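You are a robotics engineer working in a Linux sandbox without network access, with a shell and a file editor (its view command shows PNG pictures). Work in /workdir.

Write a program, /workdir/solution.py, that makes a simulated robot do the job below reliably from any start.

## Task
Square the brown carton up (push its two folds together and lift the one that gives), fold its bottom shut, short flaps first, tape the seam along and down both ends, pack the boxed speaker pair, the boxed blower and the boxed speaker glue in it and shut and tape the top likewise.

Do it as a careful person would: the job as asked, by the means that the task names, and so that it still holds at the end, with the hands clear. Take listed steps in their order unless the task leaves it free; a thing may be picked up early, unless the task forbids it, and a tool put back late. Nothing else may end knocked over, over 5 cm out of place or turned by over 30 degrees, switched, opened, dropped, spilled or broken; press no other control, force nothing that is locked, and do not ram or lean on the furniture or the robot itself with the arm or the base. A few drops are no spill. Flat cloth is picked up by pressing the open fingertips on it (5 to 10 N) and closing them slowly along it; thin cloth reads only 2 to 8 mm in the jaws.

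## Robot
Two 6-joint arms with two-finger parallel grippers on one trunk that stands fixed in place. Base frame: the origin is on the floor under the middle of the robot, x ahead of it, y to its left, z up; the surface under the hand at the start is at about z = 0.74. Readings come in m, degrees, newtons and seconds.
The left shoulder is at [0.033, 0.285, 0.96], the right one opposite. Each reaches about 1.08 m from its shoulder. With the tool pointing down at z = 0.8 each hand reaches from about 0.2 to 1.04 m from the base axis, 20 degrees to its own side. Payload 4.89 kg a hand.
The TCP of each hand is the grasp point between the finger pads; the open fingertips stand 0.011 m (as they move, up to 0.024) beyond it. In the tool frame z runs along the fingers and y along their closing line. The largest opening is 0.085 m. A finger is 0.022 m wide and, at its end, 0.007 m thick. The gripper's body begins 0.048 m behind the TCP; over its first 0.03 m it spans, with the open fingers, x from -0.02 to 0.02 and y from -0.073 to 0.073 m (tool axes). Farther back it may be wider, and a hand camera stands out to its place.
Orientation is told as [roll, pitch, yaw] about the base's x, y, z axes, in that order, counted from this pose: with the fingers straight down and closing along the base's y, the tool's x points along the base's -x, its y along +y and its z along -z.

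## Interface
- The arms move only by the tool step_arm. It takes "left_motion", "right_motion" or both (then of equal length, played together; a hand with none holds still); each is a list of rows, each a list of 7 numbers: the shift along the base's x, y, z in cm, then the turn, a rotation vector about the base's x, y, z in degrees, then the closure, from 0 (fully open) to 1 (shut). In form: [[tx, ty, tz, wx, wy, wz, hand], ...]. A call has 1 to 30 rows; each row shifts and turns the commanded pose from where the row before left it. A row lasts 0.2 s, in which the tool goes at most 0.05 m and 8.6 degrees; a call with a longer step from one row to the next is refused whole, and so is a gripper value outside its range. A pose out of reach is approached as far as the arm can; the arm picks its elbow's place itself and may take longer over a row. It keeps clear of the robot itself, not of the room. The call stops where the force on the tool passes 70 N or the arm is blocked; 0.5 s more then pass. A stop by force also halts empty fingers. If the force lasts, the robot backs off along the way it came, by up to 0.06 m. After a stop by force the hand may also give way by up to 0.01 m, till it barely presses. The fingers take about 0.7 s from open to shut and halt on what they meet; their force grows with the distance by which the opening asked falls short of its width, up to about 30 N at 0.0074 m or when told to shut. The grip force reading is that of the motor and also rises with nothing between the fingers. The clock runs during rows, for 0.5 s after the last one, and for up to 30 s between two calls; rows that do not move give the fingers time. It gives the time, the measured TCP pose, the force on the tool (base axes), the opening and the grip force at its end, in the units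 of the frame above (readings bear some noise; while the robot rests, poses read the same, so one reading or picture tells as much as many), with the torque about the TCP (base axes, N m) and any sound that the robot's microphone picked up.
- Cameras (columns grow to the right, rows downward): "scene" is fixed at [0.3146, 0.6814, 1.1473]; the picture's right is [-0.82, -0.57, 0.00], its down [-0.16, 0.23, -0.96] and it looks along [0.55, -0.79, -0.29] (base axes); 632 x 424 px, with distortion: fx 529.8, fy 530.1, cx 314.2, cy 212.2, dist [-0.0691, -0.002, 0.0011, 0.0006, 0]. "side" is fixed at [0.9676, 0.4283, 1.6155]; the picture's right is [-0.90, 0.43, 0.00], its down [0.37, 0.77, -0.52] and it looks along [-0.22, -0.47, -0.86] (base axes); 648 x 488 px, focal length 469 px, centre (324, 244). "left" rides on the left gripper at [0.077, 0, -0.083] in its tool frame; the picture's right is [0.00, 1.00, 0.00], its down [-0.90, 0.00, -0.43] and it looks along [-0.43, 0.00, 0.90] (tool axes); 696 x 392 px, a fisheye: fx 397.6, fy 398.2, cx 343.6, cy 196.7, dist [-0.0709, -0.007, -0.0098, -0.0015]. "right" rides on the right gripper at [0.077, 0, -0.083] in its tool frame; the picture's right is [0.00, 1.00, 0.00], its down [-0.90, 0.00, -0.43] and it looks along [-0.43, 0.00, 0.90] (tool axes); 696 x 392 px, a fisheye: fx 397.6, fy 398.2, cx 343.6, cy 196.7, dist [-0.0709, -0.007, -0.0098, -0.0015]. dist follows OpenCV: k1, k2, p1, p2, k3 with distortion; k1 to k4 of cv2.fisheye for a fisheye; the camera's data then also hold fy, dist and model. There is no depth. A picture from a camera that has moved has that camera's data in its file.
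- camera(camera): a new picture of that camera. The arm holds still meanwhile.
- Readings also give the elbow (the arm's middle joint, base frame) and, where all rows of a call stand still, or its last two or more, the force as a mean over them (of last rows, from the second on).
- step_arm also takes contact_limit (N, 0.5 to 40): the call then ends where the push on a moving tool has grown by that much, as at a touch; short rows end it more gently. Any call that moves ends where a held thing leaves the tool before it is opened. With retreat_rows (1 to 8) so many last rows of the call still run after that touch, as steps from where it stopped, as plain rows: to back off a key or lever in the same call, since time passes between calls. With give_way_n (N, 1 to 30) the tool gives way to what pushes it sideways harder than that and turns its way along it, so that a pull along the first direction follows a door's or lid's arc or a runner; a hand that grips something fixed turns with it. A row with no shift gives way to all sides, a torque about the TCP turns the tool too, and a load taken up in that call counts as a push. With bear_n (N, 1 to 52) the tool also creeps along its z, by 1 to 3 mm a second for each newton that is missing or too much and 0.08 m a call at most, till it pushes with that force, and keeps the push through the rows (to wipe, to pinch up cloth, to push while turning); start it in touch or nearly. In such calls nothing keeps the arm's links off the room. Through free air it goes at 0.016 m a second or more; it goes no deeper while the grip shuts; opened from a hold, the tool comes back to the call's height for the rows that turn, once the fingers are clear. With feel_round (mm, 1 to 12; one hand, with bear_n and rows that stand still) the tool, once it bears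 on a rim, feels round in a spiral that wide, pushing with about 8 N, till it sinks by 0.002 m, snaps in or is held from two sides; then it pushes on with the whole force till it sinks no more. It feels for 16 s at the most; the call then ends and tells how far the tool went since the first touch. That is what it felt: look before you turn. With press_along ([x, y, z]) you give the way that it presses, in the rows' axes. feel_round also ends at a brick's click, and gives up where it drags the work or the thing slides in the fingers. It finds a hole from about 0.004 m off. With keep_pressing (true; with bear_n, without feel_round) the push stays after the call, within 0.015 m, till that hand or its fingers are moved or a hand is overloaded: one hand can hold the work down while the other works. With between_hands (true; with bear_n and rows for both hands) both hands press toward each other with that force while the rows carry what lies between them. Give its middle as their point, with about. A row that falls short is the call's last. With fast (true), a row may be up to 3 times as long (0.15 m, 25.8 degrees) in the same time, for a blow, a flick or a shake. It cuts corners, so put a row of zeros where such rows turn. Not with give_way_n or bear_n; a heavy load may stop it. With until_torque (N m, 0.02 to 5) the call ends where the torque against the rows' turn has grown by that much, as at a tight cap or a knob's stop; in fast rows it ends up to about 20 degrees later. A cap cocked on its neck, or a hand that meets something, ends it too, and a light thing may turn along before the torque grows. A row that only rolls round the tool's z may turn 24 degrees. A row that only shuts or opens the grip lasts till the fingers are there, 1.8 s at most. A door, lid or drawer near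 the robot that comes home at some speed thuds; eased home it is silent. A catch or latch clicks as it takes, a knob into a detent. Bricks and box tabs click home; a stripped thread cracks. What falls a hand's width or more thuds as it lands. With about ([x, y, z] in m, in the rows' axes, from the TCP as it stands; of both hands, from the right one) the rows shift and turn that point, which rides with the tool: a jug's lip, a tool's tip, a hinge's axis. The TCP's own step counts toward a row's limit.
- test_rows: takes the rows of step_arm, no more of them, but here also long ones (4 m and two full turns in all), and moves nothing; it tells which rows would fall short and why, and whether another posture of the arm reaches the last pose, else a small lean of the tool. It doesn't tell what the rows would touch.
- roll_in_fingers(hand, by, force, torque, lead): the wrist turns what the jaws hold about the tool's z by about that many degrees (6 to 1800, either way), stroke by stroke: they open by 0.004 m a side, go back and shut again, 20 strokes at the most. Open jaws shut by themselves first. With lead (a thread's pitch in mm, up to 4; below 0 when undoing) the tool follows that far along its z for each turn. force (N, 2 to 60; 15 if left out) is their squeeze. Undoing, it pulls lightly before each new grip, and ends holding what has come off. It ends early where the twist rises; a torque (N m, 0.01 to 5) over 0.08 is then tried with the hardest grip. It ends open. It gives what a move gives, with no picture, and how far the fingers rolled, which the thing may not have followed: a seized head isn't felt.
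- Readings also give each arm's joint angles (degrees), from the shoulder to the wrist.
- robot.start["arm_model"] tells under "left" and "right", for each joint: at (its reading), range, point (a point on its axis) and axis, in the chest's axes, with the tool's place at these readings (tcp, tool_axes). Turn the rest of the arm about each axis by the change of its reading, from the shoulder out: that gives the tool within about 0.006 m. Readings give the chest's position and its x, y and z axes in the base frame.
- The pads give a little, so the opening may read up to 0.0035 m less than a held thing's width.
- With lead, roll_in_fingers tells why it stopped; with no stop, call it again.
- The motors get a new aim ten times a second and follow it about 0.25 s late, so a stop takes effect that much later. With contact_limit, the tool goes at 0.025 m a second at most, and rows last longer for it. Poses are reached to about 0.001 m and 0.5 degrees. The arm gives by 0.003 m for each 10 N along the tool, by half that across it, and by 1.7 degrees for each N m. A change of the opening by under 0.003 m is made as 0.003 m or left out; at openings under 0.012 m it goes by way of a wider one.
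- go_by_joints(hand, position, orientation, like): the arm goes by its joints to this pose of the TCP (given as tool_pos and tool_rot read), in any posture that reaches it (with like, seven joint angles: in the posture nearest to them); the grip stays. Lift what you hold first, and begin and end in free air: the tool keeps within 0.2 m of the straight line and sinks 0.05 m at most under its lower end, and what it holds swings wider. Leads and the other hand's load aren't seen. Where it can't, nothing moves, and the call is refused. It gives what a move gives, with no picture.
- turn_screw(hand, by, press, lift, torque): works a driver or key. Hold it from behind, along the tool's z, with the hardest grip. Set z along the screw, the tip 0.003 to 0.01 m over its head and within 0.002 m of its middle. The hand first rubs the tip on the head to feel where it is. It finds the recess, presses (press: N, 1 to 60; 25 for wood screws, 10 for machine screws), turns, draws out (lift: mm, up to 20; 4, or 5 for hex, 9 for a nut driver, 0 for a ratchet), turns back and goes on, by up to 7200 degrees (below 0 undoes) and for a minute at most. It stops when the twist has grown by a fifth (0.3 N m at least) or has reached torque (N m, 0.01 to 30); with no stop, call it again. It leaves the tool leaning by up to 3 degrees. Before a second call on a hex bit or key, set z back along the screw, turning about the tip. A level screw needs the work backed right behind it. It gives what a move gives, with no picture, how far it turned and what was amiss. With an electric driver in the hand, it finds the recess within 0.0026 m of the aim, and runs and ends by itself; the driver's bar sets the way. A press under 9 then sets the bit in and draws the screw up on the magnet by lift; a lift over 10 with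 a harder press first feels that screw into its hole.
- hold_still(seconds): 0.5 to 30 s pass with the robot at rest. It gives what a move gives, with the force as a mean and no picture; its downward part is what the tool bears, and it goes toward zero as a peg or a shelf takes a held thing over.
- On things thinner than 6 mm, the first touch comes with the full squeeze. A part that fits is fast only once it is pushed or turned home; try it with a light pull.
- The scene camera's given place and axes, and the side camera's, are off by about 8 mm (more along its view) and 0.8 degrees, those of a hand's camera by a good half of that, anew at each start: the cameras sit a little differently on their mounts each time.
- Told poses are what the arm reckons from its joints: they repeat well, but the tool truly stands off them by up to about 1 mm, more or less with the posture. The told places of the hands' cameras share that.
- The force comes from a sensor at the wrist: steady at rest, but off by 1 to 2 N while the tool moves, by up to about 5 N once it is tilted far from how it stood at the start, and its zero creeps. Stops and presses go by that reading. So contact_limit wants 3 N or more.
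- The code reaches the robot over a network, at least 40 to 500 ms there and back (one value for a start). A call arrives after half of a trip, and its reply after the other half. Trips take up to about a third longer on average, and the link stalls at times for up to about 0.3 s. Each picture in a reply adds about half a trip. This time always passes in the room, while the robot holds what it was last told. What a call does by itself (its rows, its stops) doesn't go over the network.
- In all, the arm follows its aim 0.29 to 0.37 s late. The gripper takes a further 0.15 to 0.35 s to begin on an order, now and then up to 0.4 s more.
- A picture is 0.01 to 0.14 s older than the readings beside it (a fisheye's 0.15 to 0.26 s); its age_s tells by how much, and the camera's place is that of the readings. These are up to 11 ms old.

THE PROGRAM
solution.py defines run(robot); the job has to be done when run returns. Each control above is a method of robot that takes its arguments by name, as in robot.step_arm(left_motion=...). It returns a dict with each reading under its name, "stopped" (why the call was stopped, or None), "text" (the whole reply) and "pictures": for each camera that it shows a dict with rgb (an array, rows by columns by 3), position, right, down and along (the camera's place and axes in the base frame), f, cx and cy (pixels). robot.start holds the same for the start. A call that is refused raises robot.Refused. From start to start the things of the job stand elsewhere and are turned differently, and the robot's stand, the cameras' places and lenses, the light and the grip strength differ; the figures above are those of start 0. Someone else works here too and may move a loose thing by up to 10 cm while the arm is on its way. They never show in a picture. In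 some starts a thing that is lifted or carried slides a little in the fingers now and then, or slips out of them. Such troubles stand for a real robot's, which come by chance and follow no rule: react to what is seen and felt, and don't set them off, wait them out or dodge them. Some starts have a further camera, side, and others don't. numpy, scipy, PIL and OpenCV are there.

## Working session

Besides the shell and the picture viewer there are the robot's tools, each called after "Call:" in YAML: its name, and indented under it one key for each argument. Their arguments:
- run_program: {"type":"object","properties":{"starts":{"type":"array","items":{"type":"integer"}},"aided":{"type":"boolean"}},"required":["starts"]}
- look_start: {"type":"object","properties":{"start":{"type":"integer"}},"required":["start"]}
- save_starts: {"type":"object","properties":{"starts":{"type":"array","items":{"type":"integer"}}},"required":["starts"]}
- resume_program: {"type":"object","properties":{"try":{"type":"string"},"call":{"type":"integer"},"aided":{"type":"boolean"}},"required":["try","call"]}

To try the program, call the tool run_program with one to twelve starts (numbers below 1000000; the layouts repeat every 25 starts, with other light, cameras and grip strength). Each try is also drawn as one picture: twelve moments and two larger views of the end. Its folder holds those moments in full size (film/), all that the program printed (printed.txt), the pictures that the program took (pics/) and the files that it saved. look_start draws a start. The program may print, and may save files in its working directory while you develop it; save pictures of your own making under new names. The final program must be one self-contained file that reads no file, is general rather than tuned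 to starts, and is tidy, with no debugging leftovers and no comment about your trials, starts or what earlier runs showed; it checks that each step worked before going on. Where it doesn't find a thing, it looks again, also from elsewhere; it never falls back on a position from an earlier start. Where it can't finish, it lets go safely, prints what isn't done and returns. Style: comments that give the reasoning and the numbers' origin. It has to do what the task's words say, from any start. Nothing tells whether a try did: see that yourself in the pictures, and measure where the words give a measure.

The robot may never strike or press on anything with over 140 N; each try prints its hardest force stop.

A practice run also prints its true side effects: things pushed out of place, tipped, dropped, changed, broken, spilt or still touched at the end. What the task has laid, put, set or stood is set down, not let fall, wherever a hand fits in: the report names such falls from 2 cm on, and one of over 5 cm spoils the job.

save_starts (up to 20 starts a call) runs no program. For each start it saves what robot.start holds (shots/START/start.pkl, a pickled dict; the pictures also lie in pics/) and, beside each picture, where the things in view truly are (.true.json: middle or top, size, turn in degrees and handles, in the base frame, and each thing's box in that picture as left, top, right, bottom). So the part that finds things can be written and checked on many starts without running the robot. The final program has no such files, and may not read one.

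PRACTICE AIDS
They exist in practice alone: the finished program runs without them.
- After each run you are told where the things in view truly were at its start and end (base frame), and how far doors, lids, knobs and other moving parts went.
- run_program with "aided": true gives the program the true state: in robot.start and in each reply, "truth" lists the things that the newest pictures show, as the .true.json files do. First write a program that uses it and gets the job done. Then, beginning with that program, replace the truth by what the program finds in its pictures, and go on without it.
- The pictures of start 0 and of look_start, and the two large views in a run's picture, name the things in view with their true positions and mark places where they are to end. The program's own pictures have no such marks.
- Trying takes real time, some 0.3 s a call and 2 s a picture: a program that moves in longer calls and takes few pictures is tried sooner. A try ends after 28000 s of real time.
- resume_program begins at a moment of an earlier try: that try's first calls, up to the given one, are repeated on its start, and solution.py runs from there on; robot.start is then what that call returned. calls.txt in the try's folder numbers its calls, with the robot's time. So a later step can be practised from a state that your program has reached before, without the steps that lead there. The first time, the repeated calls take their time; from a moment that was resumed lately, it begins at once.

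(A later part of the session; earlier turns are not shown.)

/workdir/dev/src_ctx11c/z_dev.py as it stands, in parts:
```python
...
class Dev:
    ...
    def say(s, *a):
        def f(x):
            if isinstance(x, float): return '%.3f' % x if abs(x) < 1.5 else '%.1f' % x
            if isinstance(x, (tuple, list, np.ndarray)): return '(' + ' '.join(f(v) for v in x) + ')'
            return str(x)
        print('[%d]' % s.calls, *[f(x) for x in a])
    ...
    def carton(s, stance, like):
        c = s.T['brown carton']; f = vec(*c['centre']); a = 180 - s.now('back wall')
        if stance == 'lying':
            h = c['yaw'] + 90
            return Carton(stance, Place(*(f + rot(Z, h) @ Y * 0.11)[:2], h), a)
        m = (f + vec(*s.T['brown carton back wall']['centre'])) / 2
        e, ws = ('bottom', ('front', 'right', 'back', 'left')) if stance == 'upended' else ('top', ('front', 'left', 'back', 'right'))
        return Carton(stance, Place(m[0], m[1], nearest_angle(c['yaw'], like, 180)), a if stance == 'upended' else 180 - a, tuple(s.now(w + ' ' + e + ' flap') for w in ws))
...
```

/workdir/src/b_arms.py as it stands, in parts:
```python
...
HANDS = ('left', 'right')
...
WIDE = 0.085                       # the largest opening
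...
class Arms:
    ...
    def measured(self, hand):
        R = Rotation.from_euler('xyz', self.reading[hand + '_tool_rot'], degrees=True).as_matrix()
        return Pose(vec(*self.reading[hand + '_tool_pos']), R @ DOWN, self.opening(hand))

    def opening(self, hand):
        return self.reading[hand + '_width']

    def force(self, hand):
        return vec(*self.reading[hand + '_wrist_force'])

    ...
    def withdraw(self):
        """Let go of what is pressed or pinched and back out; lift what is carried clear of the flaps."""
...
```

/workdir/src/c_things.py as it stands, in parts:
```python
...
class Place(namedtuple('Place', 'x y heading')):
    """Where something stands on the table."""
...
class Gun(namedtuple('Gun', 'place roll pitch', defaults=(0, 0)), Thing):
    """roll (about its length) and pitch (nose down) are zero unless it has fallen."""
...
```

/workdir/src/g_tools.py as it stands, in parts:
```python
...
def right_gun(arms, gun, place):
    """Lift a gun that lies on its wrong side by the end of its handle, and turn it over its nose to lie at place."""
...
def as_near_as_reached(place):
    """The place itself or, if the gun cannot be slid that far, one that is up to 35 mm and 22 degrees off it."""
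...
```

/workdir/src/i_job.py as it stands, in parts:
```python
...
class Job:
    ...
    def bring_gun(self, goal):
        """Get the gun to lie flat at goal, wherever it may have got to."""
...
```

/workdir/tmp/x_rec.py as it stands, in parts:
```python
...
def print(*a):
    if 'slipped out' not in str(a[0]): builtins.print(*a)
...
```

```bash
cd /workdir && cat tmp/sc1.py; echo ------; cat src/build.py; echo ------; cat src/z_dev.py; echo -----; sed -n 275,300p runs/084_start116/calls.txt; cat runs/084_start116/printed.txt | tail -20
```

```text
def scratch(job):
    arms = job.arms; r = arms.robot
    def snap(tag):
        for c in ('scene', 'side'): r.camera(camera=c)
        g = DEV.T.get('red tape gun'); DEV.say(tag, arms.measured('right').p, arms.opening('right'), arms.force('right'), g and (g['centre'], g['yaw'], g['tilt'], g['handles']))
    for h in HANDS: arms.aim[h] = arms.measured(h)._replace(width=0.0 if h == 'right' else WIDE)
    snap('start')
    g = DEV.T['red tape gun']; place = Place(0.848, -0.556, 10.5)
    top = vec(*g['centre']) + 0.0365 * rot(Z, g['yaw']) @ X
    arms.holding['right'] = arms.aim['right']
    def nose_on_table(slope, lean):
        nose = vec(ROLLER[0] + ROLLER_RADIUS, 0, 0)
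        tip = place.at(*nose + rot(Y, slope) @ (HANDLE_END - nose))
        return tips(tip, place.Q @ rot(Y, -lean) @ DOWN, 0.0)
    hanging = Pose(vec(*top[:2], TABLE + 0.34))
    try:
        for p in [hanging, Pose(R=place.Q @ DOWN), raised(nose_on_table(75, 60), 0.05)]:
            arms.move(right=p, step=0.025); snap('a')
        for slope in range(75, 4, -5):
            arms.move(right=nose_on_table(slope, 35 + slope / 3), step=0.015)
            if slope % 15 == 0: snap('slope %d' % slope)
        set_down(arms, 'right', nose_on_table(0, 35), 0.01); snap('down')
    except Trouble as e: print(e); snap('t')
------
"""build.py [try step] [-last N]: writes ../solution.py (dev build)"""
import sys,glob,base64,re,os,json
a=sys.argv[1:]; last=99
if '-last' in a: i=a.index('-last'); last=int(a[i+1]); del a[i:i+2]
extra=''
if '-x' in a: i=a.index('-x'); extra=open(a[i+1]).read(); del a[i:i+2]
os.chdir(os.path.dirname(os.path.abspath(__file__)))
src=''.join(open(f).read() for f in sorted(glob.glob('[a-y]_*.py')))
state,first,call='',0,0
if a:
    r,_,st=a[0].partition(':'); d=glob.glob('../runs/%03d_start%s'%(int(r),st or '*'))[0]; first=int(a[1]); f=glob.glob(d+'/state_%02d_*.pkl'%first)[0]
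    call=int(re.search(r'_(\d+)\.pkl',f).group(1)); state=base64.b64encode(open(f,'rb').read()).decode()
    print('resume',os.path.basename(d),call)
src+='\n\n'+open('z_dev.py').read()+f'FIRST, LAST, FROM_CALL = {first}, {last}, {call}\nSTATE = {state!r}\n'
src+=extra
open('../solution.py','w').write(src); compile(src,'s','exec')
------
import pickle, io, base64, sys, traceback
class Dev:
    """wraps the robot: counts calls, keeps the truth, saves pictures and states"""
    def __init__(s, robot, calls=0):
        s.r = robot; s.start = robot.start; s.calls = calls; s.T = {}; s.n = 0; s.shots = {}; s.take(robot.start); s.clock = 0
    def take(s, rep):
        for t in rep.get('truth') or []: s.T[t['name']] = t
        s.clock = rep.get('clock', getattr(s, 'clock', 0))
        return rep
    def __getattr__(s, name):
        def call(**kw):
            s.calls += 1; rep = s.take(getattr(s.r, name)(**kw))
            if name == 'camera': s.shots[kw['camera']] = rep['pictures'][kw['camera']]
            if name == 'step_arm':
                f = sys._getframe(1); names = []
                while f and len(names) < 2:
                    if f.f_code.co_name not in ('play', 'play2', 'move', 'both', 'one', 'shift', 'set_opening'): names.append('%s:%d' % (f.f_code.co_name, f.f_lineno))
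                    f = f.f_back
                hs = [h for h in HANDS if h + '_motion' in kw]
                with open('trace.txt', 'a') as o:
                    o.write('%d %s %s %s %s %s\n' % (s.calls, '<'.join(names), ' '.join('%s p%s F%s w%.3f' % (h[0].upper(), np.round(rep[h + '_tool_pos'], 3).tolist(), np.round(rep[h + '_wrist_force']).astype(int).tolist(), rep[h + '_width']) for h in hs).replace(', ', ',') + ''.join(' o%s' % np.round(rep[h + '_wrist_force']).astype(int).tolist() for h in HANDS if h not in hs and norm(vec(*rep[h + '_wrist_force'])) > 3).replace(', ', ','), s.brief(), (rep['stopped'] or '')[:60], ' '.join(re.findall(r'heard: .*', rep['text'])) + s.roller(rep, names)))
            return rep
        return call
    def roller(s, rep, names):
        if not any('roll' in n for n in names) or 'red tape gun' not in s.T: return ''
        g = s.T['red tape gun']; up = s.T['brown carton']['centre'][2] > 0.83
        c = s.carton('upended' if up else 'upright', -22); d = unit(c.Q.T @ (vec(*g['centre']) - g['handles'][0])); o = c.Q.T @ (vec(*g['centre']) - c.at(0, 0, 0))
        a = unit(-Y + d * d[1]); b = np.cross(a, d); k = bearing((0.094, 0.0175)); x = d * cos(k) - b * sin(k); y = np.cross(a, x)
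        r = o + ROLLER[0] * x + ROLLER[1] * y; f = sys._getframe(1)
        while f and f.f_code.co_name != 'tape_seam': f = f.f_back
        if not f: return ''
        plan = f.f_locals['carton']; G = s.grip(vec(*rep['right_tool_pos']), Rotation.from_euler('xyz', rep['right_tool_rot'], degrees=True).as_matrix() @ DOWN)
        return ' ROLLER %s seam %+.0f lean %.1f/%.1f gz %.0f/%.0f gf %.0f' % (np.round(1e3 * r).astype(int).tolist(), 1e3 * (plan.Q.T @ (c.at(r[0], 0, 0) - plan.at(0, 0, 0)))[1], G.lean, f.f_locals['grip'].lean, 1e3 * G.z, 1e3 * f.f_locals['grip'].z, rep['right_grasp_force'])
    def now(s, n): return s.T.get('brown carton ' + n, {}).get('now', -1)
    def brief(s):
        c = s.T.get('brown carton')
        if not c: return ''
        return 'C%s y%.0f t%.0f a%.0f b%s t%s' % (str(c['centre']).replace(' ', ''), c['yaw'], c['tilt'], 180 - s.now('back wall'), *['/'.join('%.0f' % s.now(w + ' ' + e + ' flap') for w in ws) for e, ws in (('bottom', ('front', 'right', 'back', 'left')), ('top', ('front', 'left', 'back', 'right')))])
    def say(s, *a):
        def f(x):
            if isinstance(x, float): return '%.3f' % x if abs(x) < 1.5 else '%.1f' % x
            if isinstance(x, (tuple, list, np.ndarray)): return '(' + ' '.join(f(v) for v in x) + ')'
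            return str(x)
        print('[%d]' % s.calls, *[f(x) for x in a])
    def record(s, tag, pics, poses):
        pickle.dump(dict(tag=tag, pics=pics, poses=poses, truth=s.T), open('rec_%04d_%s.pkl' % (s.calls, tag), 'wb'))
    def carton(s, stance, like):
        c = s.T['brown carton']; f = vec(*c['centre']); a = 180 - s.now('back wall')
        if stance == 'lying':
            h = c['yaw'] + 90
            return Carton(stance, Place(*(f + rot(Z, h) @ Y * 0.11)[:2], h), a)
        m = (f + vec(*s.T['brown carton back wall']['centre'])) / 2
        e, ws = ('bottom', ('front', 'right', 'back', 'left')) if stance == 'upended' else ('top', ('front', 'left', 'back', 'right'))
        return Carton(stance, Place(m[0], m[1], nearest_angle(c['yaw'], like, 180)), a if stance == 'upended' else 180 - a, tuple(s.now(w + ' ' + e + ' flap') for w in ws))
    def place(s, n): return Place(*s.T[n]['centre'][:2], s.T[n]['yaw'])
    def boxes(s, names): return {n: s.place('boxed ' + n) for n in names}
    def gun(s): return s.place('red tape gun')
    def grip(s, p, R):
        g = s.T['red tape gun']; v = R[:, 1]
        d = vec(*g['centre']) - vec(*g['handles'][0]); u = unit(d - v * (d @ v))
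        G = np.column_stack([u, v, np.cross(u, v)]); pl = G.T @ (p - vec(*g['centre'])); Rl = G.T @ R
        return Grip(pl[0], pl[1], pl[2] + 0.029, bearing((-Rl[2, 2], Rl[0, 2])))
    def judge(s, t):
        try:
            if isinstance(t, Carton):
                if t.stance == 'tipped': return ''
                tr = s.carton(t.stance, t.place.heading); p = tr.place; extra = [] if abs(tr.corner - t.corner) < 2.5 and (t.stance == 'lying' or all(abs(a - b) < 15 for a, b in zip(tr.flaps[:3], t.flaps))) else ['STATE', tr.corner, tr.flaps]
            elif isinstance(t, Gun) and not (t.is_flat and s.T['red tape gun']['tilt'] < 3):
                g = s.T['red tape gun']; e = 1e3 * (t.at(HANDLE - 0.007 * X) - g['handles'][0]); return ['ERR', e, 'tilt', g['tilt']] if norm(e) > 8 else ''
            elif isinstance(t, Box) and abs(s.T['boxed ' + t.name]['centre'][2] - TABLE - t.size[2] / 2) > 0.003: return ['WRONG UP', s.T['boxed ' + t.name]['centre']]
            elif isinstance(t, Box) and t.on_side: return ['err', 1e3 * (vec(*t.place[:2]) - s.T['boxed ' + t.name]['centre'][:2])]
            else: p = s.gun() if isinstance(t, Gun) else s.place('boxed ' + t.name); extra = []
        except KeyError: return ''
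        e = vec(t.place.x - p.x, t.place.y - p.y, nearest_angle(t.place.heading - p.heading, 0, t.period)) * (1e3, 1e3, 1)
        return ['OFF', e, *extra] if norm(e[:2]) > 3.5 or abs(e[2]) > 2.5 or extra else ''
def hook():
    shoot, find, survey, grip, attempt, bare = Eyes.shoot, Eyes.find, Eyes.survey, Eyes.grip, Job.attempt, Eyes.bare_parts
    def shoot2(self, **poses):
        DEV.shots = {}; out = shoot(self, **poses)
        if RECORD: DEV.record(sys._getframe(1).f_code.co_name, DEV.shots, {h: tuple(self.arms.measured(h)) for h in HANDS})
        return out
    def find2(self, *guesses):
        n = DEV.calls; t = find(self, *guesses); j = DEV.judge(t); g = guesses[0]
        moved = norm(vec(*t.place[:2]) - g.place[:2]) > 0.02 or abs(nearest_angle(t.place.heading - g.place.heading, 0, t.period)) > 10
        if isinstance(t, Gun):
            if j or moved or not t.is_flat: DEV.say('gun', '%.2f %.2f h%.0f r%.0f p%.0f' % (*t.place, t.roll, t.pitch), 'n', DEV.calls - n, *j)
        elif j or moved or DEV.calls - n > 6: DEV.say('find', t, 'n', DEV.calls - n, *(['GUESS', g.place] if moved else []), *j)
        return t
    def survey2(self):
        table, c, g, bs = out = survey(self)
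        DEV.say('table', table, 'C', c.place, 'G', g.place, *[x for t in (c, g, *bs) if DEV.judge(t) for x in (t.name, *DEV.judge(t))])
        return out
    def grip2(self, hand, thing, g, pictures):
        out = grip(self, hand, thing, g, pictures)
        if not out or norm(vec(*out[:3]) - g[:3]) > 0.004 or abs(out.lean - g.lean) > 4:
            DEV.say('grip', thing.name, out, 'was', g, *(['true', DEV.grip(*self.arms.measured(hand)[:2])] if hand == 'right' and 'red tape gun' in DEV.T else []))
        return out
    def attempt2(self, action, *a):
        def act(*a):
            try: action(*a)
            except Trouble as e:
                DEV.say('at', *['%s:%d' % (f.name, f.lineno) for f in traceback.extract_tb(e.__traceback__)][1:4], DEV.brief()); raise
        return attempt(self, act, *a)
    Eyes.shoot, Eyes.find, Eyes.survey, Eyes.grip, Job.attempt = shoot2, find2, survey2, grip2, attempt2
RECORD = True
class P(pickle.Pickler):
    def persistent_id(s, o):
        if isinstance(o, Dev): return 'DEV'
        if isinstance(o, type) and globals().get(o.__name__) is o and o.__module__ == __name__: return o.__name__
class U(pickle.Unpickler):
    def persistent_load(s, n): return globals()[n]
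def run(robot):
    global DEV
    DEV = Dev(robot, FROM_CALL); hook(); marks = []
    if STATE: job, T = U(io.BytesIO(base64.b64decode(STATE))).load(); DEV.T = {**T, **DEV.T}
    else: job = Job(DEV)
    if 'scratch' in globals(): return scratch(job)
    for i, (name, step) in enumerate(job.steps()):
        if i < FIRST: continue
        with open('state_%02d_%d.pkl' % (i, DEV.calls), 'wb') as o: P(o).dump((job, DEV.T))
        if i >= LAST: break
        marks.append('%d@%d' % (i, DEV.calls))
        try: step()
        except (Trouble, Lost) as e:
            DEV.say('FAILED', e, ['%s:%d' % (f.name, f.lineno) for f in traceback.extract_tb(e.__traceback__)][1:]); break
    else: marks.append('DONE')
    if 'DONE' in marks and 'brown carton' in DEV.T:
        marks += ['OUTSIDE ' + n for n in BOXES if distance_to(vec(*DEV.T['boxed ' + n]['centre'][:2]), *footprint(job.carton)) > 0]
    DEV.say(*marks, 't=%.0f' % DEV.clock, DEV.brief())
-----
275 584.0 s step_arm
276 586.2 s step_arm
277 588.3 s step_arm
278 591.0 s step_arm
279 593.0 s step_arm
280 596.7 s step_arm
281 598.0 s hold_still
282 598.3 s camera
283 598.9 s camera
284 602.5 s step_arm
285 603.8 s hold_still
286 604.2 s camera
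287 607.4 s step_arm
288 608.7 s hold_still
289 609.0 s camera
290 612.1 s step_arm
291 615.0 s step_arm
292 617.6 s step_arm
293 619.8 s step_arm
294 626.9 s step_arm
295 628.2 s step_arm
296 635.2 s step_arm
297 636.6 s step_arm
298 638.2 s step_arm
299 640.6 s step_arm
300 642.4 s step_arm
Trouble: what the right hand held has slipped out
Trouble: stopped in row 5 (right hand): the force on the tool passed its limit at 70 N (the readings are from after the stop); the commanded pose is now the measured one
Trouble: what the right hand held has slipped out
Stopped, as the tape gun is not to be seen. Not done: tape the bottom; turn the carton over; pack the boxes; fold the top's short flaps; fold the top's long flaps; tape the top
```

```bash
cd /workdir && cat src/i_job.py; ls runs/086_start116 runs/085_start116 | head -40; cat runs/086_start116/printed.txt | head -30
```

```text
# ---------------------------------------------------------------------------------------------
# The job. Every step looks, acts and looks again, until a look shows that it is done.
# ---------------------------------------------------------------------------------------------

TRIES = 4


def short_flaps_in(carton):
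    return min(carton.flaps[FAR], carton.flaps[NEAR]) > 30


def long_flaps_in(carton):
    return min(carton.flaps[LEFT], carton.flaps[RIGHT]) > 30


class Job:
    def __init__(self, robot):
        self.arms = Arms(robot)
        self.eyes = Eyes(self.arms)
        self.table = self.carton = self.gun = None
        self.bench = self.spot = self.home = None  # where the carton and the gun are handled; where the gun belongs
        self.boxes = {}  # those still on the table, by name

    def steps(self):
        return [('look the table over', self.survey),
                ('make room', self.make_room),
                ('square the carton up', self.square),
                ('stand it on its head', self.upend),
                ("fold the bottom's short flaps", self.fold_short),
                ("fold the bottom's long flaps", self.fold_long),
                ('tape the bottom', self.tape),
                ('turn the carton over', self.turn_over),
                ('pack the boxes', self.pack),
                ("fold the top's short flaps", self.fold_short),
                ("fold the top's long flaps", self.fold_long),
                ('tape the top', self.tape)]

    def attempt(self, action, *arguments):
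        """Do something; after trouble, get the hands clear. Tells whether it went through."""
        try:
            action(*arguments)
            return True
        except Trouble as trouble:
            print(f'Trouble: {trouble}')
            self.arms.withdraw()
            return False

    def look(self):
        self.carton = self.eyes.find(self.carton)

    def work(self, action, *arguments, **outcome):
        """Act on the carton, and see whether it has the outcome, is as it was, or is in between."""
        guesses = [self.carton._replace(**outcome), self.carton]
        went_through = self.attempt(action, self.arms, self.carton, *arguments)
        self.carton = self.eyes.find(*guesses if went_through else reversed(guesses))
        return went_through

    def until(self, done):
        """Count tries for as long as the carton is not as wanted."""
        for count in itertools.count():
            if done(self.carton):
                return
            if count == TRIES:
                raise Lost('the carton does not do as it should')
            yield count

    def survey(self):
        self.table, self.carton, self.gun, boxes = self.eyes.survey()
        self.boxes = {box.name: box for box in boxes}
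        # The carton is worked on as near as the table and the gun hand allow. Turned by
        # -22 degrees, both ends of its seam are within that hand's range.
        self.bench = Place(max(0.7, self.table.place(-0.06, 0.097).x), -0.06, -22)
        # The gun is handled well inside the table's edge, as far to the right as is within easy reach.
        spots = [self.table.place(y, 0.14).at(0, 0, 0) for y in np.arange(-0.48, -0.3, 0.02)]
        spot = next((spot for spot in spots if norm(spot - SHOULDER) < 0.93), spots[-1])
        self.spot, self.home = Place(*spot[:2], bearing(outward('right', spot))), self.gun.place

    def make_room(self):
        """Slide the boxes until each lies where it is out of the way and can be picked up."""
        for slides_left in range(2 * TRIES, -1, -1):
            self.boxes = {name: self.eyes.find(box) for name, box in self.boxes.items()}
            move = next_slide({name: box.place for name, box in self.boxes.items()}, self.table, self.carton)
            if not move or not slides_left:
                return
            box, legs = self.boxes[move[0]], move[1]
            if self.attempt(slide, self.arms, self.carton, 'left', box.place.at(0, 0, box.size[2]), legs):
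                self.boxes[box.name] = box._replace(place=box.place.moved(sum(legs)))

    def square(self):
        gun = np.vstack(self.gun.solids())[:, :2]
        goal = Place(self.bench.x, max(-0.05, gun[:, 1].max() + 0.055 + LENGTH + WIDTH), 0)

        def is_handy(carton):
            """Whether the fingers can get at both folds."""
            folds = {'left': 0.01, 'right': -LENGTH - WIDTH - 0.01}
            return distance_to(gun, *footprint(carton)).min() > 0.045 and all(
                span(hand, fold_finger(carton.place, hand, y, 0.05)) < STRETCH - 0.005 for hand, y in folds.items())

        self.look()
        for _ in self.until(lambda carton: carton.corner > 20):
            for _ in self.until(is_handy):
                # Drawn by its middle, it slides without turning.
                middle = vec(0, -(LENGTH + WIDTH) / 2, 0.008)
                top, way = self.carton.place.at(*middle), goal.at(*middle) - self.carton.place.at(*middle)
                self.work(slide, 'right', top, [way], place=self.carton.place.moved(way))
            self.work(open_up, goal, place=goal, corner=41)
        # What it then lacks of 90 degrees, the folded flaps take out.
        for _ in self.until(lambda carton: carton.corner > 76):
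            self.work(overbend, corner=82)

    def upend(self):
        """Stand the carton on its top flaps, so that its bottom can be worked on from above."""
        goal = self.bench._replace(heading=10)
        upended = Carton('upended', goal._replace(heading=goal.heading - 90), 90)
        for _ in self.until(lambda carton: carton.stance == 'upended'):
            self.work(move_carton, goal, upended.waist, 0.17, **upended._asdict())
        self.bring_to_bench(0.025, 8)

    def bring_to_bench(self, distance=0.04, angle=12):
        def bring(arms, carton):
            if max(carton.flaps) < 20:
                swivel(arms, carton, self.bench)
            else:
                move_carton(arms, carton, self.bench, carton.waist, carton.waist + 0.015, 0)

        for _ in self.until(lambda carton: carton.place.is_near(self.bench, distance, angle)):
            self.work(bring, place=self.bench)

    def fold_short(self):
        for _ in self.until(short_flaps_in):
            self.bring_to_bench()
            self.work(bend_short_flaps, flaps=(0, 50, 0, 50))

    def fold_long(self):
        for _ in self.until(long_flaps_in):
            self.bring_to_bench()
            # The outline does not show how far the near flap lies in; the long flaps will tell.
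            if self.work(crease_near_flap, flaps=(*self.carton.flaps[:NEAR], 90)):
                self.work(fold_long_flaps, flaps=(51, 88, 51, 90))

    def tape(self):
        """Tape the seam that is uppermost, again if need be, until no part of it is bare."""
        for _ in range(2 * TRIES):
            self.bring_to_bench()
            was, self.gun = self.gun, self.eyes.find(self.gun)
            if not self.gun.place.is_near(was.place, 0.015, 8):
                self.home = self.gun.place  # someone has moved it, so it belongs where it lies now
            if span('right', GUN_GRIP.on(self.gun.place)) > STRETCH:
                self.bring_gun(self.spot)
            if not self.attempt(take_gun, self.arms, GUN_GRIP.on(self.gun.place)):
                continue
            if self.attempt(self.run_tape):
                self.carton = self.carton._replace(flaps=(90,) * 4)
            self.bring_gun(as_near_as_reached(self.home))
            bare = self.eyes.bare_parts(self.carton)
            if not bare:
                return
            print('No tape yet on ' + ' and '.join(bare))
        raise Lost('the tape does not go on')

    def run_tape(self):
        self.arms.shift('right', 0.17 * Z, step=0.02)
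        grip = self.eyes.gun_grip(GUN_GRIP, self.spot)
        if not grip:
            raise Trouble('the gun is not to be seen in the hand')
        self.arms.holding['right'] = grip.on(self.gun.place)
        self.look()
        tape_seam(self.arms, self.carton, grip)

    def bring_gun(self, goal):
        """Get the gun to lie flat at goal, wherever it may have got to."""
        for _ in range(4 * TRIES):
            self.empty_hands()
            self.look()
            self.gun = self.eyes.find(self.gun)
            if self.gun.is_flat and self.gun.place.is_near(goal, 0.015, 8):
                return
            self.attempt(self.move_gun, goal)
        raise Lost('the gun does not get to its place')

    def move_gun(self, goal):
        """The next stage of the gun's way to goal."""
        arms, gun, carton = self.arms, self.gun, self.carton
        top, axle, hull = gun.top, gun.axes[:, 2], gun.at(Gun.HULL)
        free = self.spot.at(0, 0, top[2] - TABLE)
        is_free = norm(top - free) < 0.05
        way, is_clear = shoving_way(gun, goal, carton)

        def room(points):
            return distance_to(points[..., :2], *footprint(carton)).min()

        if abs(axle[2]) < cos(30):
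            # It stands on its roll, which would only spin under the finger. Tip it over, onto the
            # proper side unless that lies toward the carton or further off.
            side = -unit(axle * (X + Y))
            if room(top + 0.1 * side) < 0.05 or norm(top + 0.1 * side - free) > max(0.2, norm(top - free)):
                side = -side
            slide(arms, carton, 'right', top, [0.07 * side], GUN_PUSH)
        elif axle[2] > 0 and (is_free or is_clear):
            shove_gun(arms, way)
            self.gun = Gun(goal)
        elif axle[2] < 0 and (is_free or room(hull) > 0.1 and not overreach('right', raised(lifting_grip(gun), 0.03))):
            right_gun(arms, gun, self.spot)
            self.gun = Gun(self.spot)
        elif norm(top - SHOULDER) > 1.09:
            # Only the handle's nearest corner is left to a fingertip; it gives way down to the table.
            out = outward('right', top)
            corner = gun.at(HANDLE_END + HANDLE_SIZE[1] / 2 * X) - 0.007 * out + 0.01 * Z
            slide(arms, carton, 'right', corner, [-0.1 * out], GUN_PUSH)
            self.gun = gun._replace(place=gun.place.moved(-0.08 * out))
        else:
            # From behind the carton, it first has to come clear of the far end.
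            along, across = ((hull - carton.at(0, 0, 0)) @ carton.Q).T[:2]
            legs = [np.clip(END + 0.02 - along[across > -FLANK], 0, 0.1).max(initial=0) * carton.Q @ X]
            legs.append(min(0, -0.36 - top[1] - legs[0][1]) * Y)
            slide(arms, carton, 'right', top, [*legs, free - top - sum(legs)], GUN_PUSH)
            self.gun = gun._replace(place=gun.place.moved(free - top))

    def turn_over(self):
        """In two quarter turns, as the wrists cannot make a half one."""
        tipped = self.carton._replace(stance='tipped', place=self.bench._replace(heading=-10))
        for _ in self.until(lambda carton: carton.stance != 'upended'):
            self.work(move_carton, tipped.place, tipped.waist, 0.18, **tipped._asdict())
        upright = Carton('upright', self.bench, 180 - self.carton.corner)
        for _ in self.until(lambda carton: carton.stance == 'upright'):
            self.work(move_carton, self.bench, upright.waist, 0.15, **upright._asdict())
        self.bring_to_bench(0.025, 8)

    def pack(self):
        """Stow each box and look for it inside. One that is not there is sought on the table again."""
        for name in sorted(self.boxes, key=list(BOXES).index):
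            for _ in range(TRIES):
                self.make_room()
                box = self.boxes[name]
                heading = nearest_angle(box.place.heading, self.bench.heading, box.period)
                self.attempt(self.stow, box._replace(place=box.place._replace(heading=heading)))
                self.empty_hands()
                self.look()
                if self.eyes.is_inside(self.carton, box):
                    del self.boxes[name]
                    break
                self.boxes[name] = box._replace(dropped=True)
            else:
                raise Lost(f'the {name} does not go in')
        self.look()

    def empty_hands(self):
        for hand, pose in list(self.arms.holding.items()) * TRIES:
            if hand in self.arms.holding:
                self.attempt(put_back, self.arms, hand, pose)
        if self.arms.holding:
            raise Lost('a hand cannot lay down what it holds')

    def stow(self, box):
        """Pick a box up, carry it over the raised flaps and set it down in its berth."""
        berth, carton, planned = BERTHS[box.name], self.carton, box_grip(box)
        place = carton.place.moved(berth.x * carton.Q @ X)
        clear = carton.rim + FLAP + 0.018
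        pick_box(self.arms, box)
        carry(self.arms, 'left', raised(planned.on(place), clear))
        # The fingers' opening shows that it is still there, even if they hide too much of it.
        grip = self.eyes.box_grip(box, planned) or planned
        if norm(vec(*grip[:3]) - planned[:3]) > 0.01 or abs(grip.lean - planned.lean) > 10:
            raise Trouble(f'the {box.name} has slipped in the fingers')
        set_down(self.arms, 'left', raised(planned.on(place), berth.floor), berth.floor + 0.004, HEADROOM)
        self.arms.move(left=raised(planned.on(place), clear + 0.01), step=0.025)


def run(robot):
    job = Job(robot)
    steps = job.steps()
    try:
        while steps:
            # Each step starts from what was last seen, so one that was broken off can be taken up again.
            if not any(job.attempt(steps[0][1]) for _ in range(2)):
                raise Lost('the arms are hindered')
            steps.pop(0)
    except Exception as reason:  # whatever it is, the hands must not stay pressing or holding
        print(f'Stopped, as {reason}. Not done: ' + '; '.join(name for name, _ in steps))
        with contextlib.suppress(Trouble, Lost, robot.Refused):
            job.arms.withdraw()
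            job.empty_hands()
runs/085_start116:
calls.txt
film
film.png
pics
printed.txt
solution.py

runs/086_start116:
calls.txt
film
film.png
pics
printed.txt
solution.py
trace.txt
[2] start (0.906 -0.561 0.808) 0.022 (-0.700 0.600 -4.4) ((0.872 -0.450 0.793) 116.0 178 ((0.897 -0.542 0.790)))
[5] a (0.856 -0.416 1.080) 0.022 (-0.200 0.500 -4.4) ((0.821 -0.305 1.064) 116.0 178 ((0.847 -0.397 1.062)))
[8] a (0.856 -0.416 1.081) 0.022 (-0.800 0.200 -4.3) ((0.740 -0.420 1.057) -169.0 178 ((0.835 -0.420 1.061)))
[11] a (0.940 -0.556 1.071) 0.022 (1.5 3.4 -4.8) ((0.903 -0.545 0.958) -170.0 117 ((0.947 -0.554 1.042)))
[14] slope 75 (0.940 -0.555 1.020) 0.022 (1.5 3.2 -4.8) ((0.903 -0.545 0.908) -169.0 116 ((0.947 -0.554 0.992)))
[19] slope 60 (0.874 -0.567 1.002) 0.022 (1.400 3.0 -4.2) ((0.828 -0.558 0.893) -170.0 121 ((0.879 -0.566 0.973)))
[24] slope 45 (0.816 -0.579 0.969) 0.022 (1.6 2.2 2.9) ((0.754 -0.574 0.869) -168.0 130 ((0.816 -0.579 0.940)))
[29] slope 30 (0.770 -0.587 0.918) 0.022 (1.7 2.7 -4.6) ((0.695 -0.584 0.829) -169.0 139 ((0.768 -0.588 0.891)))
[34] slope 15 (0.737 -0.594 0.859) 0.022 (-0.900 2.7 1.9) ((0.652 -0.591 0.780) -170.0 146 ((0.731 -0.594 0.832)))
[43] down (0.702 -0.600 0.845) 0.033 (1.000 2.1 -0.500) ((0.589 -0.595 0.544) 170.0 98 ((0.595 -0.613 0.637)))
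```

```bash
cd /workdir && head -3 runs/087_start116/printed.txt; ls runs/087_start116/state_*; cat > tmp/sc2.py <<'E'

def scratch(job):
    global take_gun
    arms = job.arms; r = arms.robot
    job.arms.reading = r.start
    def snap(tag):
        for c in ('scene', 'side'): r.camera(camera=c)
        g = DEV.T.get('red tape gun'); DEV.say(tag, arms.measured('right').p, arms.opening('right'), arms.force('right'), g and (g['centre'], g['yaw'], g['tilt'], g['handles']))
    for h in HANDS: arms.aim[h] = arms.measured(h)._replace(width=0.0 if h == 'right' else WIDE)
    snap('start'); DEV.say('spot', job.spot, 'home', job.home)
    g = DEV.T['red tape gun']
    gun = Gun(Place(*g['centre'][:2], g['yaw']), 180, -4)
    arms.holding['right'] = arms.aim['right']
    keep = take_gun; take_gun = lambda *a: None
    try: right_gun(arms, gun, job.spot); snap('down')
    except Trouble as e: print(e); snap('t'); arms.withdraw()
    take_gun = keep
    job.gun = Gun(job.spot)
    c = DEV.carton('upended', -22); job.carton = c
    job.bring_gun(as_near_as_reached(job.home)); snap('end')
E
python src/build.py 87:116 6 -x ../workdir/tmp/sc2.py 2>&1 || python src/build.py 87:116 6 -x /workdir/tmp/sc2.py
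```

```text
[22] table (0 0.640 0.440) C (0.801 -0.065 19.1) G (0.848 -0.555 10.7)
[197] grip tape gun (-0.056 -0.018 0.027 41.1) was (-0.054 -0.018 0.028 33) true (-0.057 -0.017 0.026 41.2)
[239] at run_tape:1836 tape_seam:1551 roll:1507 C[0.702,-0.126,0.866] y-18 t90 a88 b90/90/90/92 t2/0/2/-0
runs/087_start116/state_00_0.pkl
runs/087_start116/state_01_22.pkl
runs/087_start116/state_02_80.pkl
runs/087_start116/state_03_118.pkl
runs/087_start116/state_04_143.pkl
runs/087_start116/state_05_151.pkl
runs/087_start116/state_06_186.pkl
runs/087_start116/state_07_355.pkl
runs/087_start116/state_08_388.pkl
runs/087_start116/state_09_470.pkl
runs/087_start116/state_10_478.pkl
runs/087_start116/state_11_513.pkl
resume 087_start116 186
```

Call:
resume_program:
  try: "084_start116"
  call: 293
  aided: true

```text
start 116: the program crashed; ended at 853 s after 72 calls; force stops 0; side effects: none; picture: runs/088_start116/film.png
truly, at the start (base frame, m): brown carton middle [0.837, -0.169, 0.742], turned -71.0 degrees; boxed speaker pair middle [0.901, 0.224, 0.755], turned -165.0 degrees; brown carton inside top [0.795, -0.183, 0.818], turned -71.0 degrees; boxed blower middle [0.92, 0.055, 0.755], turned 114.0 degrees; boxed speaker glue middle [0.721, 0.075, 0.758], turned -150.0 degrees; brown carton back bottom flap middle [0.802, -0.34, 0.751], turned to 0.0 degrees (shut 90.0, open 0.0); brown carton front bottom flap middle [0.753, -0.198, 0.742], turned to 0.0 degrees (shut 90.0, open 0.0); brown carton left bottom flap middle [0.745, -0.163, 0.748], turned to 0.0 degrees (shut 90.0, open 0.0); brown carton back wall middle [0.886, -0.311, 0.751], turned to 178.0 degrees (shut 90.0, open 0.0); red tape gun middle [0.848, -0.556, 0.769], turned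 10.0 degrees; brown carton left wall middle [0.826, -0.136, 0.748], turned to 2.0 degrees (shut 90.0, open 0.0)
truly, at the end (base frame, m): brown carton middle [0.694, -0.125, 0.866], turned -18.0 degrees; boxed speaker pair middle [0.901, 0.224, 0.755], turned -165.0 degrees; brown carton inside top [0.718, -0.052, 0.911], turned -18.0 degrees; boxed blower middle [0.762, 0.196, 0.755], turned 114.0 degrees; boxed speaker glue middle [0.703, 0.29, 0.758], turned -150.0 degrees; brown carton back bottom flap middle [0.738, -0.01, 0.94], turned to 52.8 degrees (shut 90.0, open 0.0); brown carton back wall middle [0.747, 0.019, 0.866], turned to 92.5 degrees (shut 90.0, open 0.0); brown carton left bottom flap middle [0.65, -0.032, 0.912], turned to 92.3 degrees (shut 90.0, open 0.0); brown carton right bottom flap middle [0.792, -0.074, 0.914], turned to 88.8 degrees (shut 90.0, open 0.0); brown carton front bottom flap middle [0.704, -0.096, 0.94], turned to 53.1 degrees (shut 90.0, open 0.0); brown carton left wall middle [0.615, -0.018, 0.866], turned to 87.5 degrees (shut 90.0, open 0.0); red tape gun middle [0.869, -0.464, 0.767], turned 116.0 degrees; brown carton back top flap middle [0.747, 0.019, 0.778], turned to 1.4 degrees (shut 90.0, open 0.0); brown carton right wall middle [0.828, -0.087, 0.866], turned to 87.5 degrees (shut 90.0, open 0.0); brown carton left top flap middle [0.615, -0.018, 0.782], turned to 0.0 degrees (shut 90.0, open 0.0); brown carton right top flap middle [0.828, -0.087, 0.782], turned to -0.6 degrees (shut 90.0, open 0.0)
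truly, parts that move: brown carton back bottom flap turns from 90 (shut) to 0 (open) degrees: 0 at the start, 0 to 52.8 on the way, 52.8 at the end; brown carton front bottom flap turns from 90 (shut) to 0 (open) degrees: 0 at the start, 0 to 53.1 on the way, 53.1 at the end; brown carton left bottom flap turns from 90 (shut) to 0 (open) degrees: 0 at the start, 0 to 92.3 on the way, 92.3 at the end; brown carton back wall turns from 90 (shut) to 0 (open) degrees: 178 at the start, 92.5 to 178 on the way, 92.5 at the end; brown carton left wall turns from 90 (shut) to 0 (open) degrees: 2 at the start, 2 to 87.5 on the way, 87.5 at the end; brown carton right bottom flap turns from 90 (shut) to 0 (open) degrees: 88.8 at the start, 88.8 to 88.8 on the way, 88.8 at the end; brown carton back top flap turns from 90 (shut) to 0 (open) degrees: 1.4 at the start, 1.4 to 1.4 on the way, 1.4 at the end; brown carton left top flap turns from 90 (shut) to 0 (open) degrees: 0 at the start, 0 to 0 on the way, 0 at the end
[188] start (0.906 -0.561 0.808) 0.022 (-0.700 0.600 -4.4) ((0.872 -0.450 0.793) 116.0 178 ((0.897 -0.542 0.790)))
[188] spot (0.780 -0.480 -4.8) home (0.848 -0.555 10.7)
the right hand fell short of its aim
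[193] t (0.763 -0.495 0.966) 0.022 (-1.9 5.4 6.9) ((0.845 -0.485 0.877) -6.0 56 ((0.792 -0.497 0.955)))
Traceback (most recent call last):
  File "solution.py", line 2069, in run
    if 'scratch' in globals(): return scratch(job)
                                      ~~~~~~~^^^^^
  File "solution.py", line 2103, in scratch
    job.bring_gun(as_near_as_reached(job.home)); snap('end')
    ~~~~~~~~~~~~~^^^^^^^^^^^^^^^^^^^^^^^^^^^^^^
  File "solution.py", line 1843, in bring_gun
    self.gun = self.eyes.find(self.gun)
               ~~~~~~~~~~~~~~^^^^^^^^^^
  File "solution.py", line 2035, in find2
    n = DEV.calls; t = find(self, *guesses); j = DEV.judge(t); g = guesses[0]
                       ~~~~^^^^^^^^^^^^^^^^
  File "solution.py", line 989, in find
    raise Lost(f'the {guesses[0].name} is not to be seen')
<run_path>.Lost: the tape gun is not to be seen
```

```bash
cd /workdir && cut -c1-230 runs/088_start116/trace.txt | head -40; ls runs/088_start116 runs/088_start116/pics | head -80; sed -n '/def find/,/^    def survey/p' src/e_eyes.py
```

```text
189 right_gun:1432<scratch:2098 R p[0.875,-0.497,1.062] F[2,4,-4] w0.022 C[0.694,-0.125,0.866] y-18 t90 a88 b53/89/53/92 t2/0/1/-0  
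190 right_gun:1432<scratch:2098 R p[0.867,-0.504,1.05] F[1,4,-6] w0.022 C[0.694,-0.125,0.866] y-18 t90 a88 b53/89/53/92 t2/0/1/-0  
191 right_gun:1433<scratch:2098 R p[0.763,-0.495,0.966] F[-2,5,7] w0.022 C[0.694,-0.125,0.866] y-18 t90 a88 b53/89/53/92 t2/0/1/-0  
194 withdraw:269<scratch:2099 L p[0.656,0.16,1.144] F[-1,0,0] w0.085 o[-1,6,7] C[0.694,-0.125,0.866] y-18 t90 a88 b53/89/53/92 t2/0/1/-0  
195 withdraw:275<scratch:2099 L p[0.653,0.171,1.182] F[-1,0,-1] w0.085 R p[0.764,-0.496,1.037] F[1,4,-7] w0.022 C[0.694,-0.125,0.866] y-18 t90 a88 b53/89/53/92 t2/0/1/-0  
196 carry:1363<put_back:1378 R p[0.908,-0.562,0.973] F[-1,1,-4] w0.022 C[0.694,-0.125,0.866] y-18 t90 a88 b53/89/53/92 t2/0/1/-0  
197 put_back:1379<act:2052 R p[0.907,-0.562,0.844] F[-1,1,-4] w0.022 C[0.694,-0.125,0.866] y-18 t90 a88 b53/89/53/92 t2/0/1/-0  
198 set_down:1368<put_back:1380 R p[0.907,-0.561,0.836] F[-1,1,-4] w0.022 C[0.694,-0.125,0.866] y-18 t90 a88 b53/89/53/92 t2/0/1/-0 stopped in row 4 (right hand): the force on the tool changed 
199 set_down:1372<put_back:1380 R p[0.907,-0.562,0.835] F[-1,1,-1] w0.035 C[0.694,-0.125,0.866] y-18 t90 a88 b53/89/53/92 t2/0/1/-0  
200 set_down:1373<put_back:1380 R p[0.909,-0.564,0.876] F[-1,1,-1] w0.035 C[0.694,-0.125,0.866] y-18 t90 a88 b53/89/53/92 t2/0/1/-0  
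201 put_back:1381<act:2052 R p[0.895,-0.562,1.015] F[0,1,-1] w0.035 C[0.694,-0.125,0.866] y-18 t90 a88 b53/89/53/92 t2/0/1/-0  
202 shoot:935<shoot2:2031 L p[0.657,0.16,1.144] F[-1,0,0] w0.085 R p[0.56,-0.179,1.142] F[0,1,-1] w0.085 C[0.694,-0.125,0.866] y-18 t90 a88 b53/89/53/92 t2/0/1/-0  
206 shoot:935<shoot2:2031 R p[0.673,-0.47,1.032] F[0,1,0] w0.085 C[0.694,-0.125,0.866] y-18 t90 a88 b53/89/53/92 t1/0/1/-0  
209 shoot:935<shoot2:2031 L p[0.6,0.22,1.099] F[0,0,0] w0.085 R p[0.6,-0.42,1.099] F[0,1,0] w0.085 C[0.694,-0.125,0.866] y-18 t90 a88 b53/89/53/92 t1/0/1/-0  
213 shoot:935<shoot2:2031 L p[0.761,0.2,1.079] F[-1,0,0] w0.085 R p[0.741,-0.52,1.08] F[-1,1,0] w0.085 C[0.694,-0.125,0.866] y-18 t90 a88 b53/89/53/92 t1/0/1/-1  
217 shoot:935<shoot2:2031 R p[0.859,-0.482,1.036] F[-1,0,0] w0.085 C[0.694,-0.125,0.866] y-18 t90 a88 b53/89/53/92 t1/0/1/-1  
220 shoot:935<shoot2:2031 R p[0.911,-0.373,1.028] F[0,0,0] w0.085 C[0.694,-0.125,0.866] y-18 t90 a88 b53/89/53/92 t1/0/1/-1  
223 shoot:935<shoot2:2031 L p[0.601,0.22,1.099] F[-1,0,0] w0.085 R p[0.602,-0.421,1.1] F[0,1,0] w0.085 C[0.694,-0.125,0.866] y-18 t90 a88 b53/89/53/92 t1/0/1/-1  
227 shoot:935<shoot2:2031 L p[0.761,0.2,1.079] F[-1,1,0] w0.085 R p[0.739,-0.52,1.081] F[0,1,0] w0.085 C[0.694,-0.125,0.866] y-18 t90 a88 b53/89/53/92 t1/0/1/-1  
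231 shoot:935<shoot2:2031 R p[0.712,0.065,1.089] F[-1,0,0] w0.085 C[0.694,-0.125,0.866] y-18 t90 a88 b53/89/53/92 t1/0/1/-1  
234 shoot:935<shoot2:2031 R p[0.771,0.01,1.081] F[0,0,0] w0.085 C[0.694,-0.125,0.866] y-18 t90 a88 b53/89/53/92 t1/0/1/-1  
237 shoot:935<shoot2:2031 L p[0.6,0.22,1.1] F[0,0,-1] w0.085 R p[0.599,-0.42,1.1] F[1,2,0] w0.085 C[0.694,-0.125,0.866] y-18 t90 a88 b53/89/53/92 t1/0/1/-1  
241 shoot:935<shoot2:2031 L p[0.76,0.201,1.08] F[-1,-1,1] w0.085 R p[0.739,-0.52,1.081] F[-1,1,0] w0.085 C[0.694,-0.125,0.866] y-18 t90 a88 b53/89/53/92 t1/0/1/-1  
245 shoot:935<shoot2:2031 R p[0.706,0.07,1.09] F[-1,0,0] w0.085 C[0.694,-0.125,0.866] y-18 t90 a88 b53/89/53/92 t1/0/1/-1  
248 shoot:935<shoot2:2031 R p[0.745,-0.001,1.081] F[-1,1,0] w0.085 C[0.694,-0.125,0.866] y-18 t90 a88 b53/89/53/92 t1/0/1/-1  
251 shoot:935<shoot2:2031 L p[0.6,0.221,1.101] F[-1,0,-1] w0.085 R p[0.599,-0.42,1.101] F[-1,1,0] w0.085 C[0.694,-0.125,0.866] y-18 t90 a88 b53/89/53/92 t1/0/1/-1  
255 shoot:935<shoot2:2031 L p[0.76,0.201,1.081] F[0,0,0] w0.085 R p[0.74,-0.52,1.08] F[-1,0,0] w0.085 C[0.694,-0.125,0.866] y-18 t90 a88 b53/89/53/92 t1/0/1/-1  
runs/088_start116:
calls.txt
film
film.png
pics
printed.txt
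rec_0205_close_up.pkl
rec_0208_close_up.pkl
rec_0212_overview.pkl
rec_0216_overview.pkl
rec_0219_close_up.pkl
rec_0222_close_up.pkl
rec_0226_overview.pkl
rec_0230_overview.pkl
rec_0233_close_up.pkl
rec_0236_close_up.pkl
rec_0240_overview.pkl
rec_0244_overview.pkl
rec_0247_close_up.pkl
rec_0250_close_up.pkl
rec_0254_overview.pkl
rec_0258_overview.pkl
solution.py
trace.txt

runs/088_start116/pics:
343_scene.json
343_scene.png
344_side.json
344_side.png
348_scene.json
348_scene.png
349_side.json
349_side.png
360_left.json
360_left.png
361_right.json
361_right.png
364_right.json
364_right.png
368_left.json
368_left.png
369_right.json
369_right.png
372_left.json
372_left.png
373_right.json
373_right.png
376_right.json
376_right.png
379_right.json
379_right.png
383_left.json
383_left.png
384_right.json
384_right.png
387_left.json
387_left.png
388_right.json
388_right.png
392_right.json
392_right.png
395_right.json
395_right.png
398_left.json
398_left.png
399_right.json
399_right.png
402_left.json
402_left.png
403_right.json
403_right.png
407_right.json
407_right.png
410_right.json
410_right.png
413_left.json
413_left.png
414_right.json
414_right.png
def find_table(pictures):
    """The corner of the plan view that takes in the most table and the least floor."""
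    steps, floor = np.arange(-1.3, 1.3, 0.01), TINTS['floor']
    best = (-np.inf, None)
    for angle in range(-60, 61, 2):
        points = grid(steps[110:], steps, TABLE) @ rot(Z, angle).T
        tints = np.array([p.sample(p.raw_tint, p.pixels(points)) - p.camera.table_tint for p in pictures])
        # What has a strong colour may lie on the table or beyond it, and counts for neither.
        votes = np.where(norm(tints) < 0.3, np.clip(2 - 4 * tints @ floor / (floor @ floor), -1, 1), 0)
        worked_on = (np.abs(points[..., :2] - (0.7, 0.05)) < (0.35, 0.65)).all(-1)
        sums = (np.sign(votes.sum(0)) * worked_on)[::-1].cumsum(0)[::-1].cumsum(1)
        i, j = np.unravel_index(sums.argmax(), sums.shape)
        best = max(best, (sums[i, j], Table(angle, steps[110 + i], steps[j])))
    return best[1]


def view(eye, target, spin=0):
    """The open hand's pose that has its camera at eye and looking at target, the fingers beyond it."""
    along = unit(target - eye)
    right = unit(np.cross(Z, along))
    R = np.column_stack([right, np.cross(along, right), along]) @ rot(Z, spin) @ CAMERA_AXES.T
    return Pose(eye - R @ CAMERA_AT, R, WIDE)


class Eyes:
    """Looks with the cameras of the hands, which can be brought close and calibrated."""

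    def __init__(self, arms):
        self.arms = arms
        self.cameras = {hand: Camera() for hand in HANDS}
        self.scenery = {}  # the standing carton and the gun, as last seen

    def shoot(self, **poses):
        """Bring the hands to poses and take a picture with each that is empty."""
        self.arms.move(exact=False, **poses)
        self.arms.rest()
        return [Picture(self.arms.robot.camera(camera=hand)['pictures'][hand], self.cameras[hand])
                for hand in poses if hand not in self.arms.holding]

    def free(self, **poses):
        return {hand: pose for hand, pose in poses.items() if hand not in self.arms.holding}

    def overview(self, lean=0):
        """Pictures of the whole table. The second pair shows what the fingers hide in the first."""
        return (self.shoot(**self.free(left=aloft(0.6, 0.22, 1.1, 0, lean), right=aloft(0.6, -0.42, 1.1, 0, lean)))
                + self.shoot(**self.free(left=aloft(0.76, 0.2, 1.08, -50, lean),
                                         right=aloft(0.74, -0.52, 1.08, 60, lean))))

    def close_up(self, thing):
        """Pictures from about 0.4 m: of the carton with both hands, of the rest with the hand that takes it."""
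        target = middle_of(thing)
        if isinstance(thing, Carton):
            Q = rot(Z, 0 if thing.stance == 'lying' else -22)
            return self.shoot(**self.free(left=view(target + Q @ vec(-0.2, 0.25, 0.35), target),
                                          right=view(target + Q @ vec(-0.15, -0.26, 0.35), target)))
        if isinstance(thing, Box):
            # From straight above it glares. From one side only, it looks much the same lying on its side.
            out = outward('left', target)
            offsets = [-0.15 * out, 0.19 * np.cross(Z, out) - 0.1 * out][:2 if thing.dropped else 1]
            return [self.shoot(left=view(target + offset + 0.33 * Z, target))[0] for offset in offsets]
        eye = target - 0.15 * outward('right', target) + 0.35 * Z
        pictures = self.shoot(right=view(np.maximum(eye, (0, -0.6, 0)), target))
        if not thing.is_flat or target[1] > -0.35:
            # It has fallen, and may lie at any slant or behind the carton.
            pictures += self.shoot(right=view(target + vec(-0.04, -0.2 if target[1] > -0.35 else 0.2, 0.33), target))
        return pictures

    def pick_out(self, pictures, guesses, fallen=()):
        # Tape, card in shade and the blower's box are too much alike to be told by colour.
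        name = guesses[0].name
        for other in self.scenery.values():
            if name in ('tape gun', 'blower') and other.name != name:
                for picture in pictures:
                    picture.hide(other)
        found, likeliest = recognise(pictures, guesses, fallen)
        if isinstance(found, Gun) or isinstance(found, Carton) and found.stance != 'lying':
            self.scenery[name] = found
        return found, likeliest

    def find(self, *guesses):
        """A thing as seen from close by. If it is not as guessed, the whole table is searched."""
        aim, leans = guesses[0].place != ORIGIN and guesses[0], itertools.cycle((20, 0))
        for count in range(8):
            pictures = self.close_up(aim) if aim else self.overview(next(leans))
            found, likeliest = self.pick_out(pictures, guesses, guesses[0].fallen()[:1 if count < 2 else 2])
            if found and aim and norm(middle_of(found) - middle_of(aim)) < 0.04:
                return found
            aim, guesses = found if aim else likeliest, (found, *guesses) if found else guesses
        raise Lost(f'the {guesses[0].name} is not to be seen')

    def survey(self):
```

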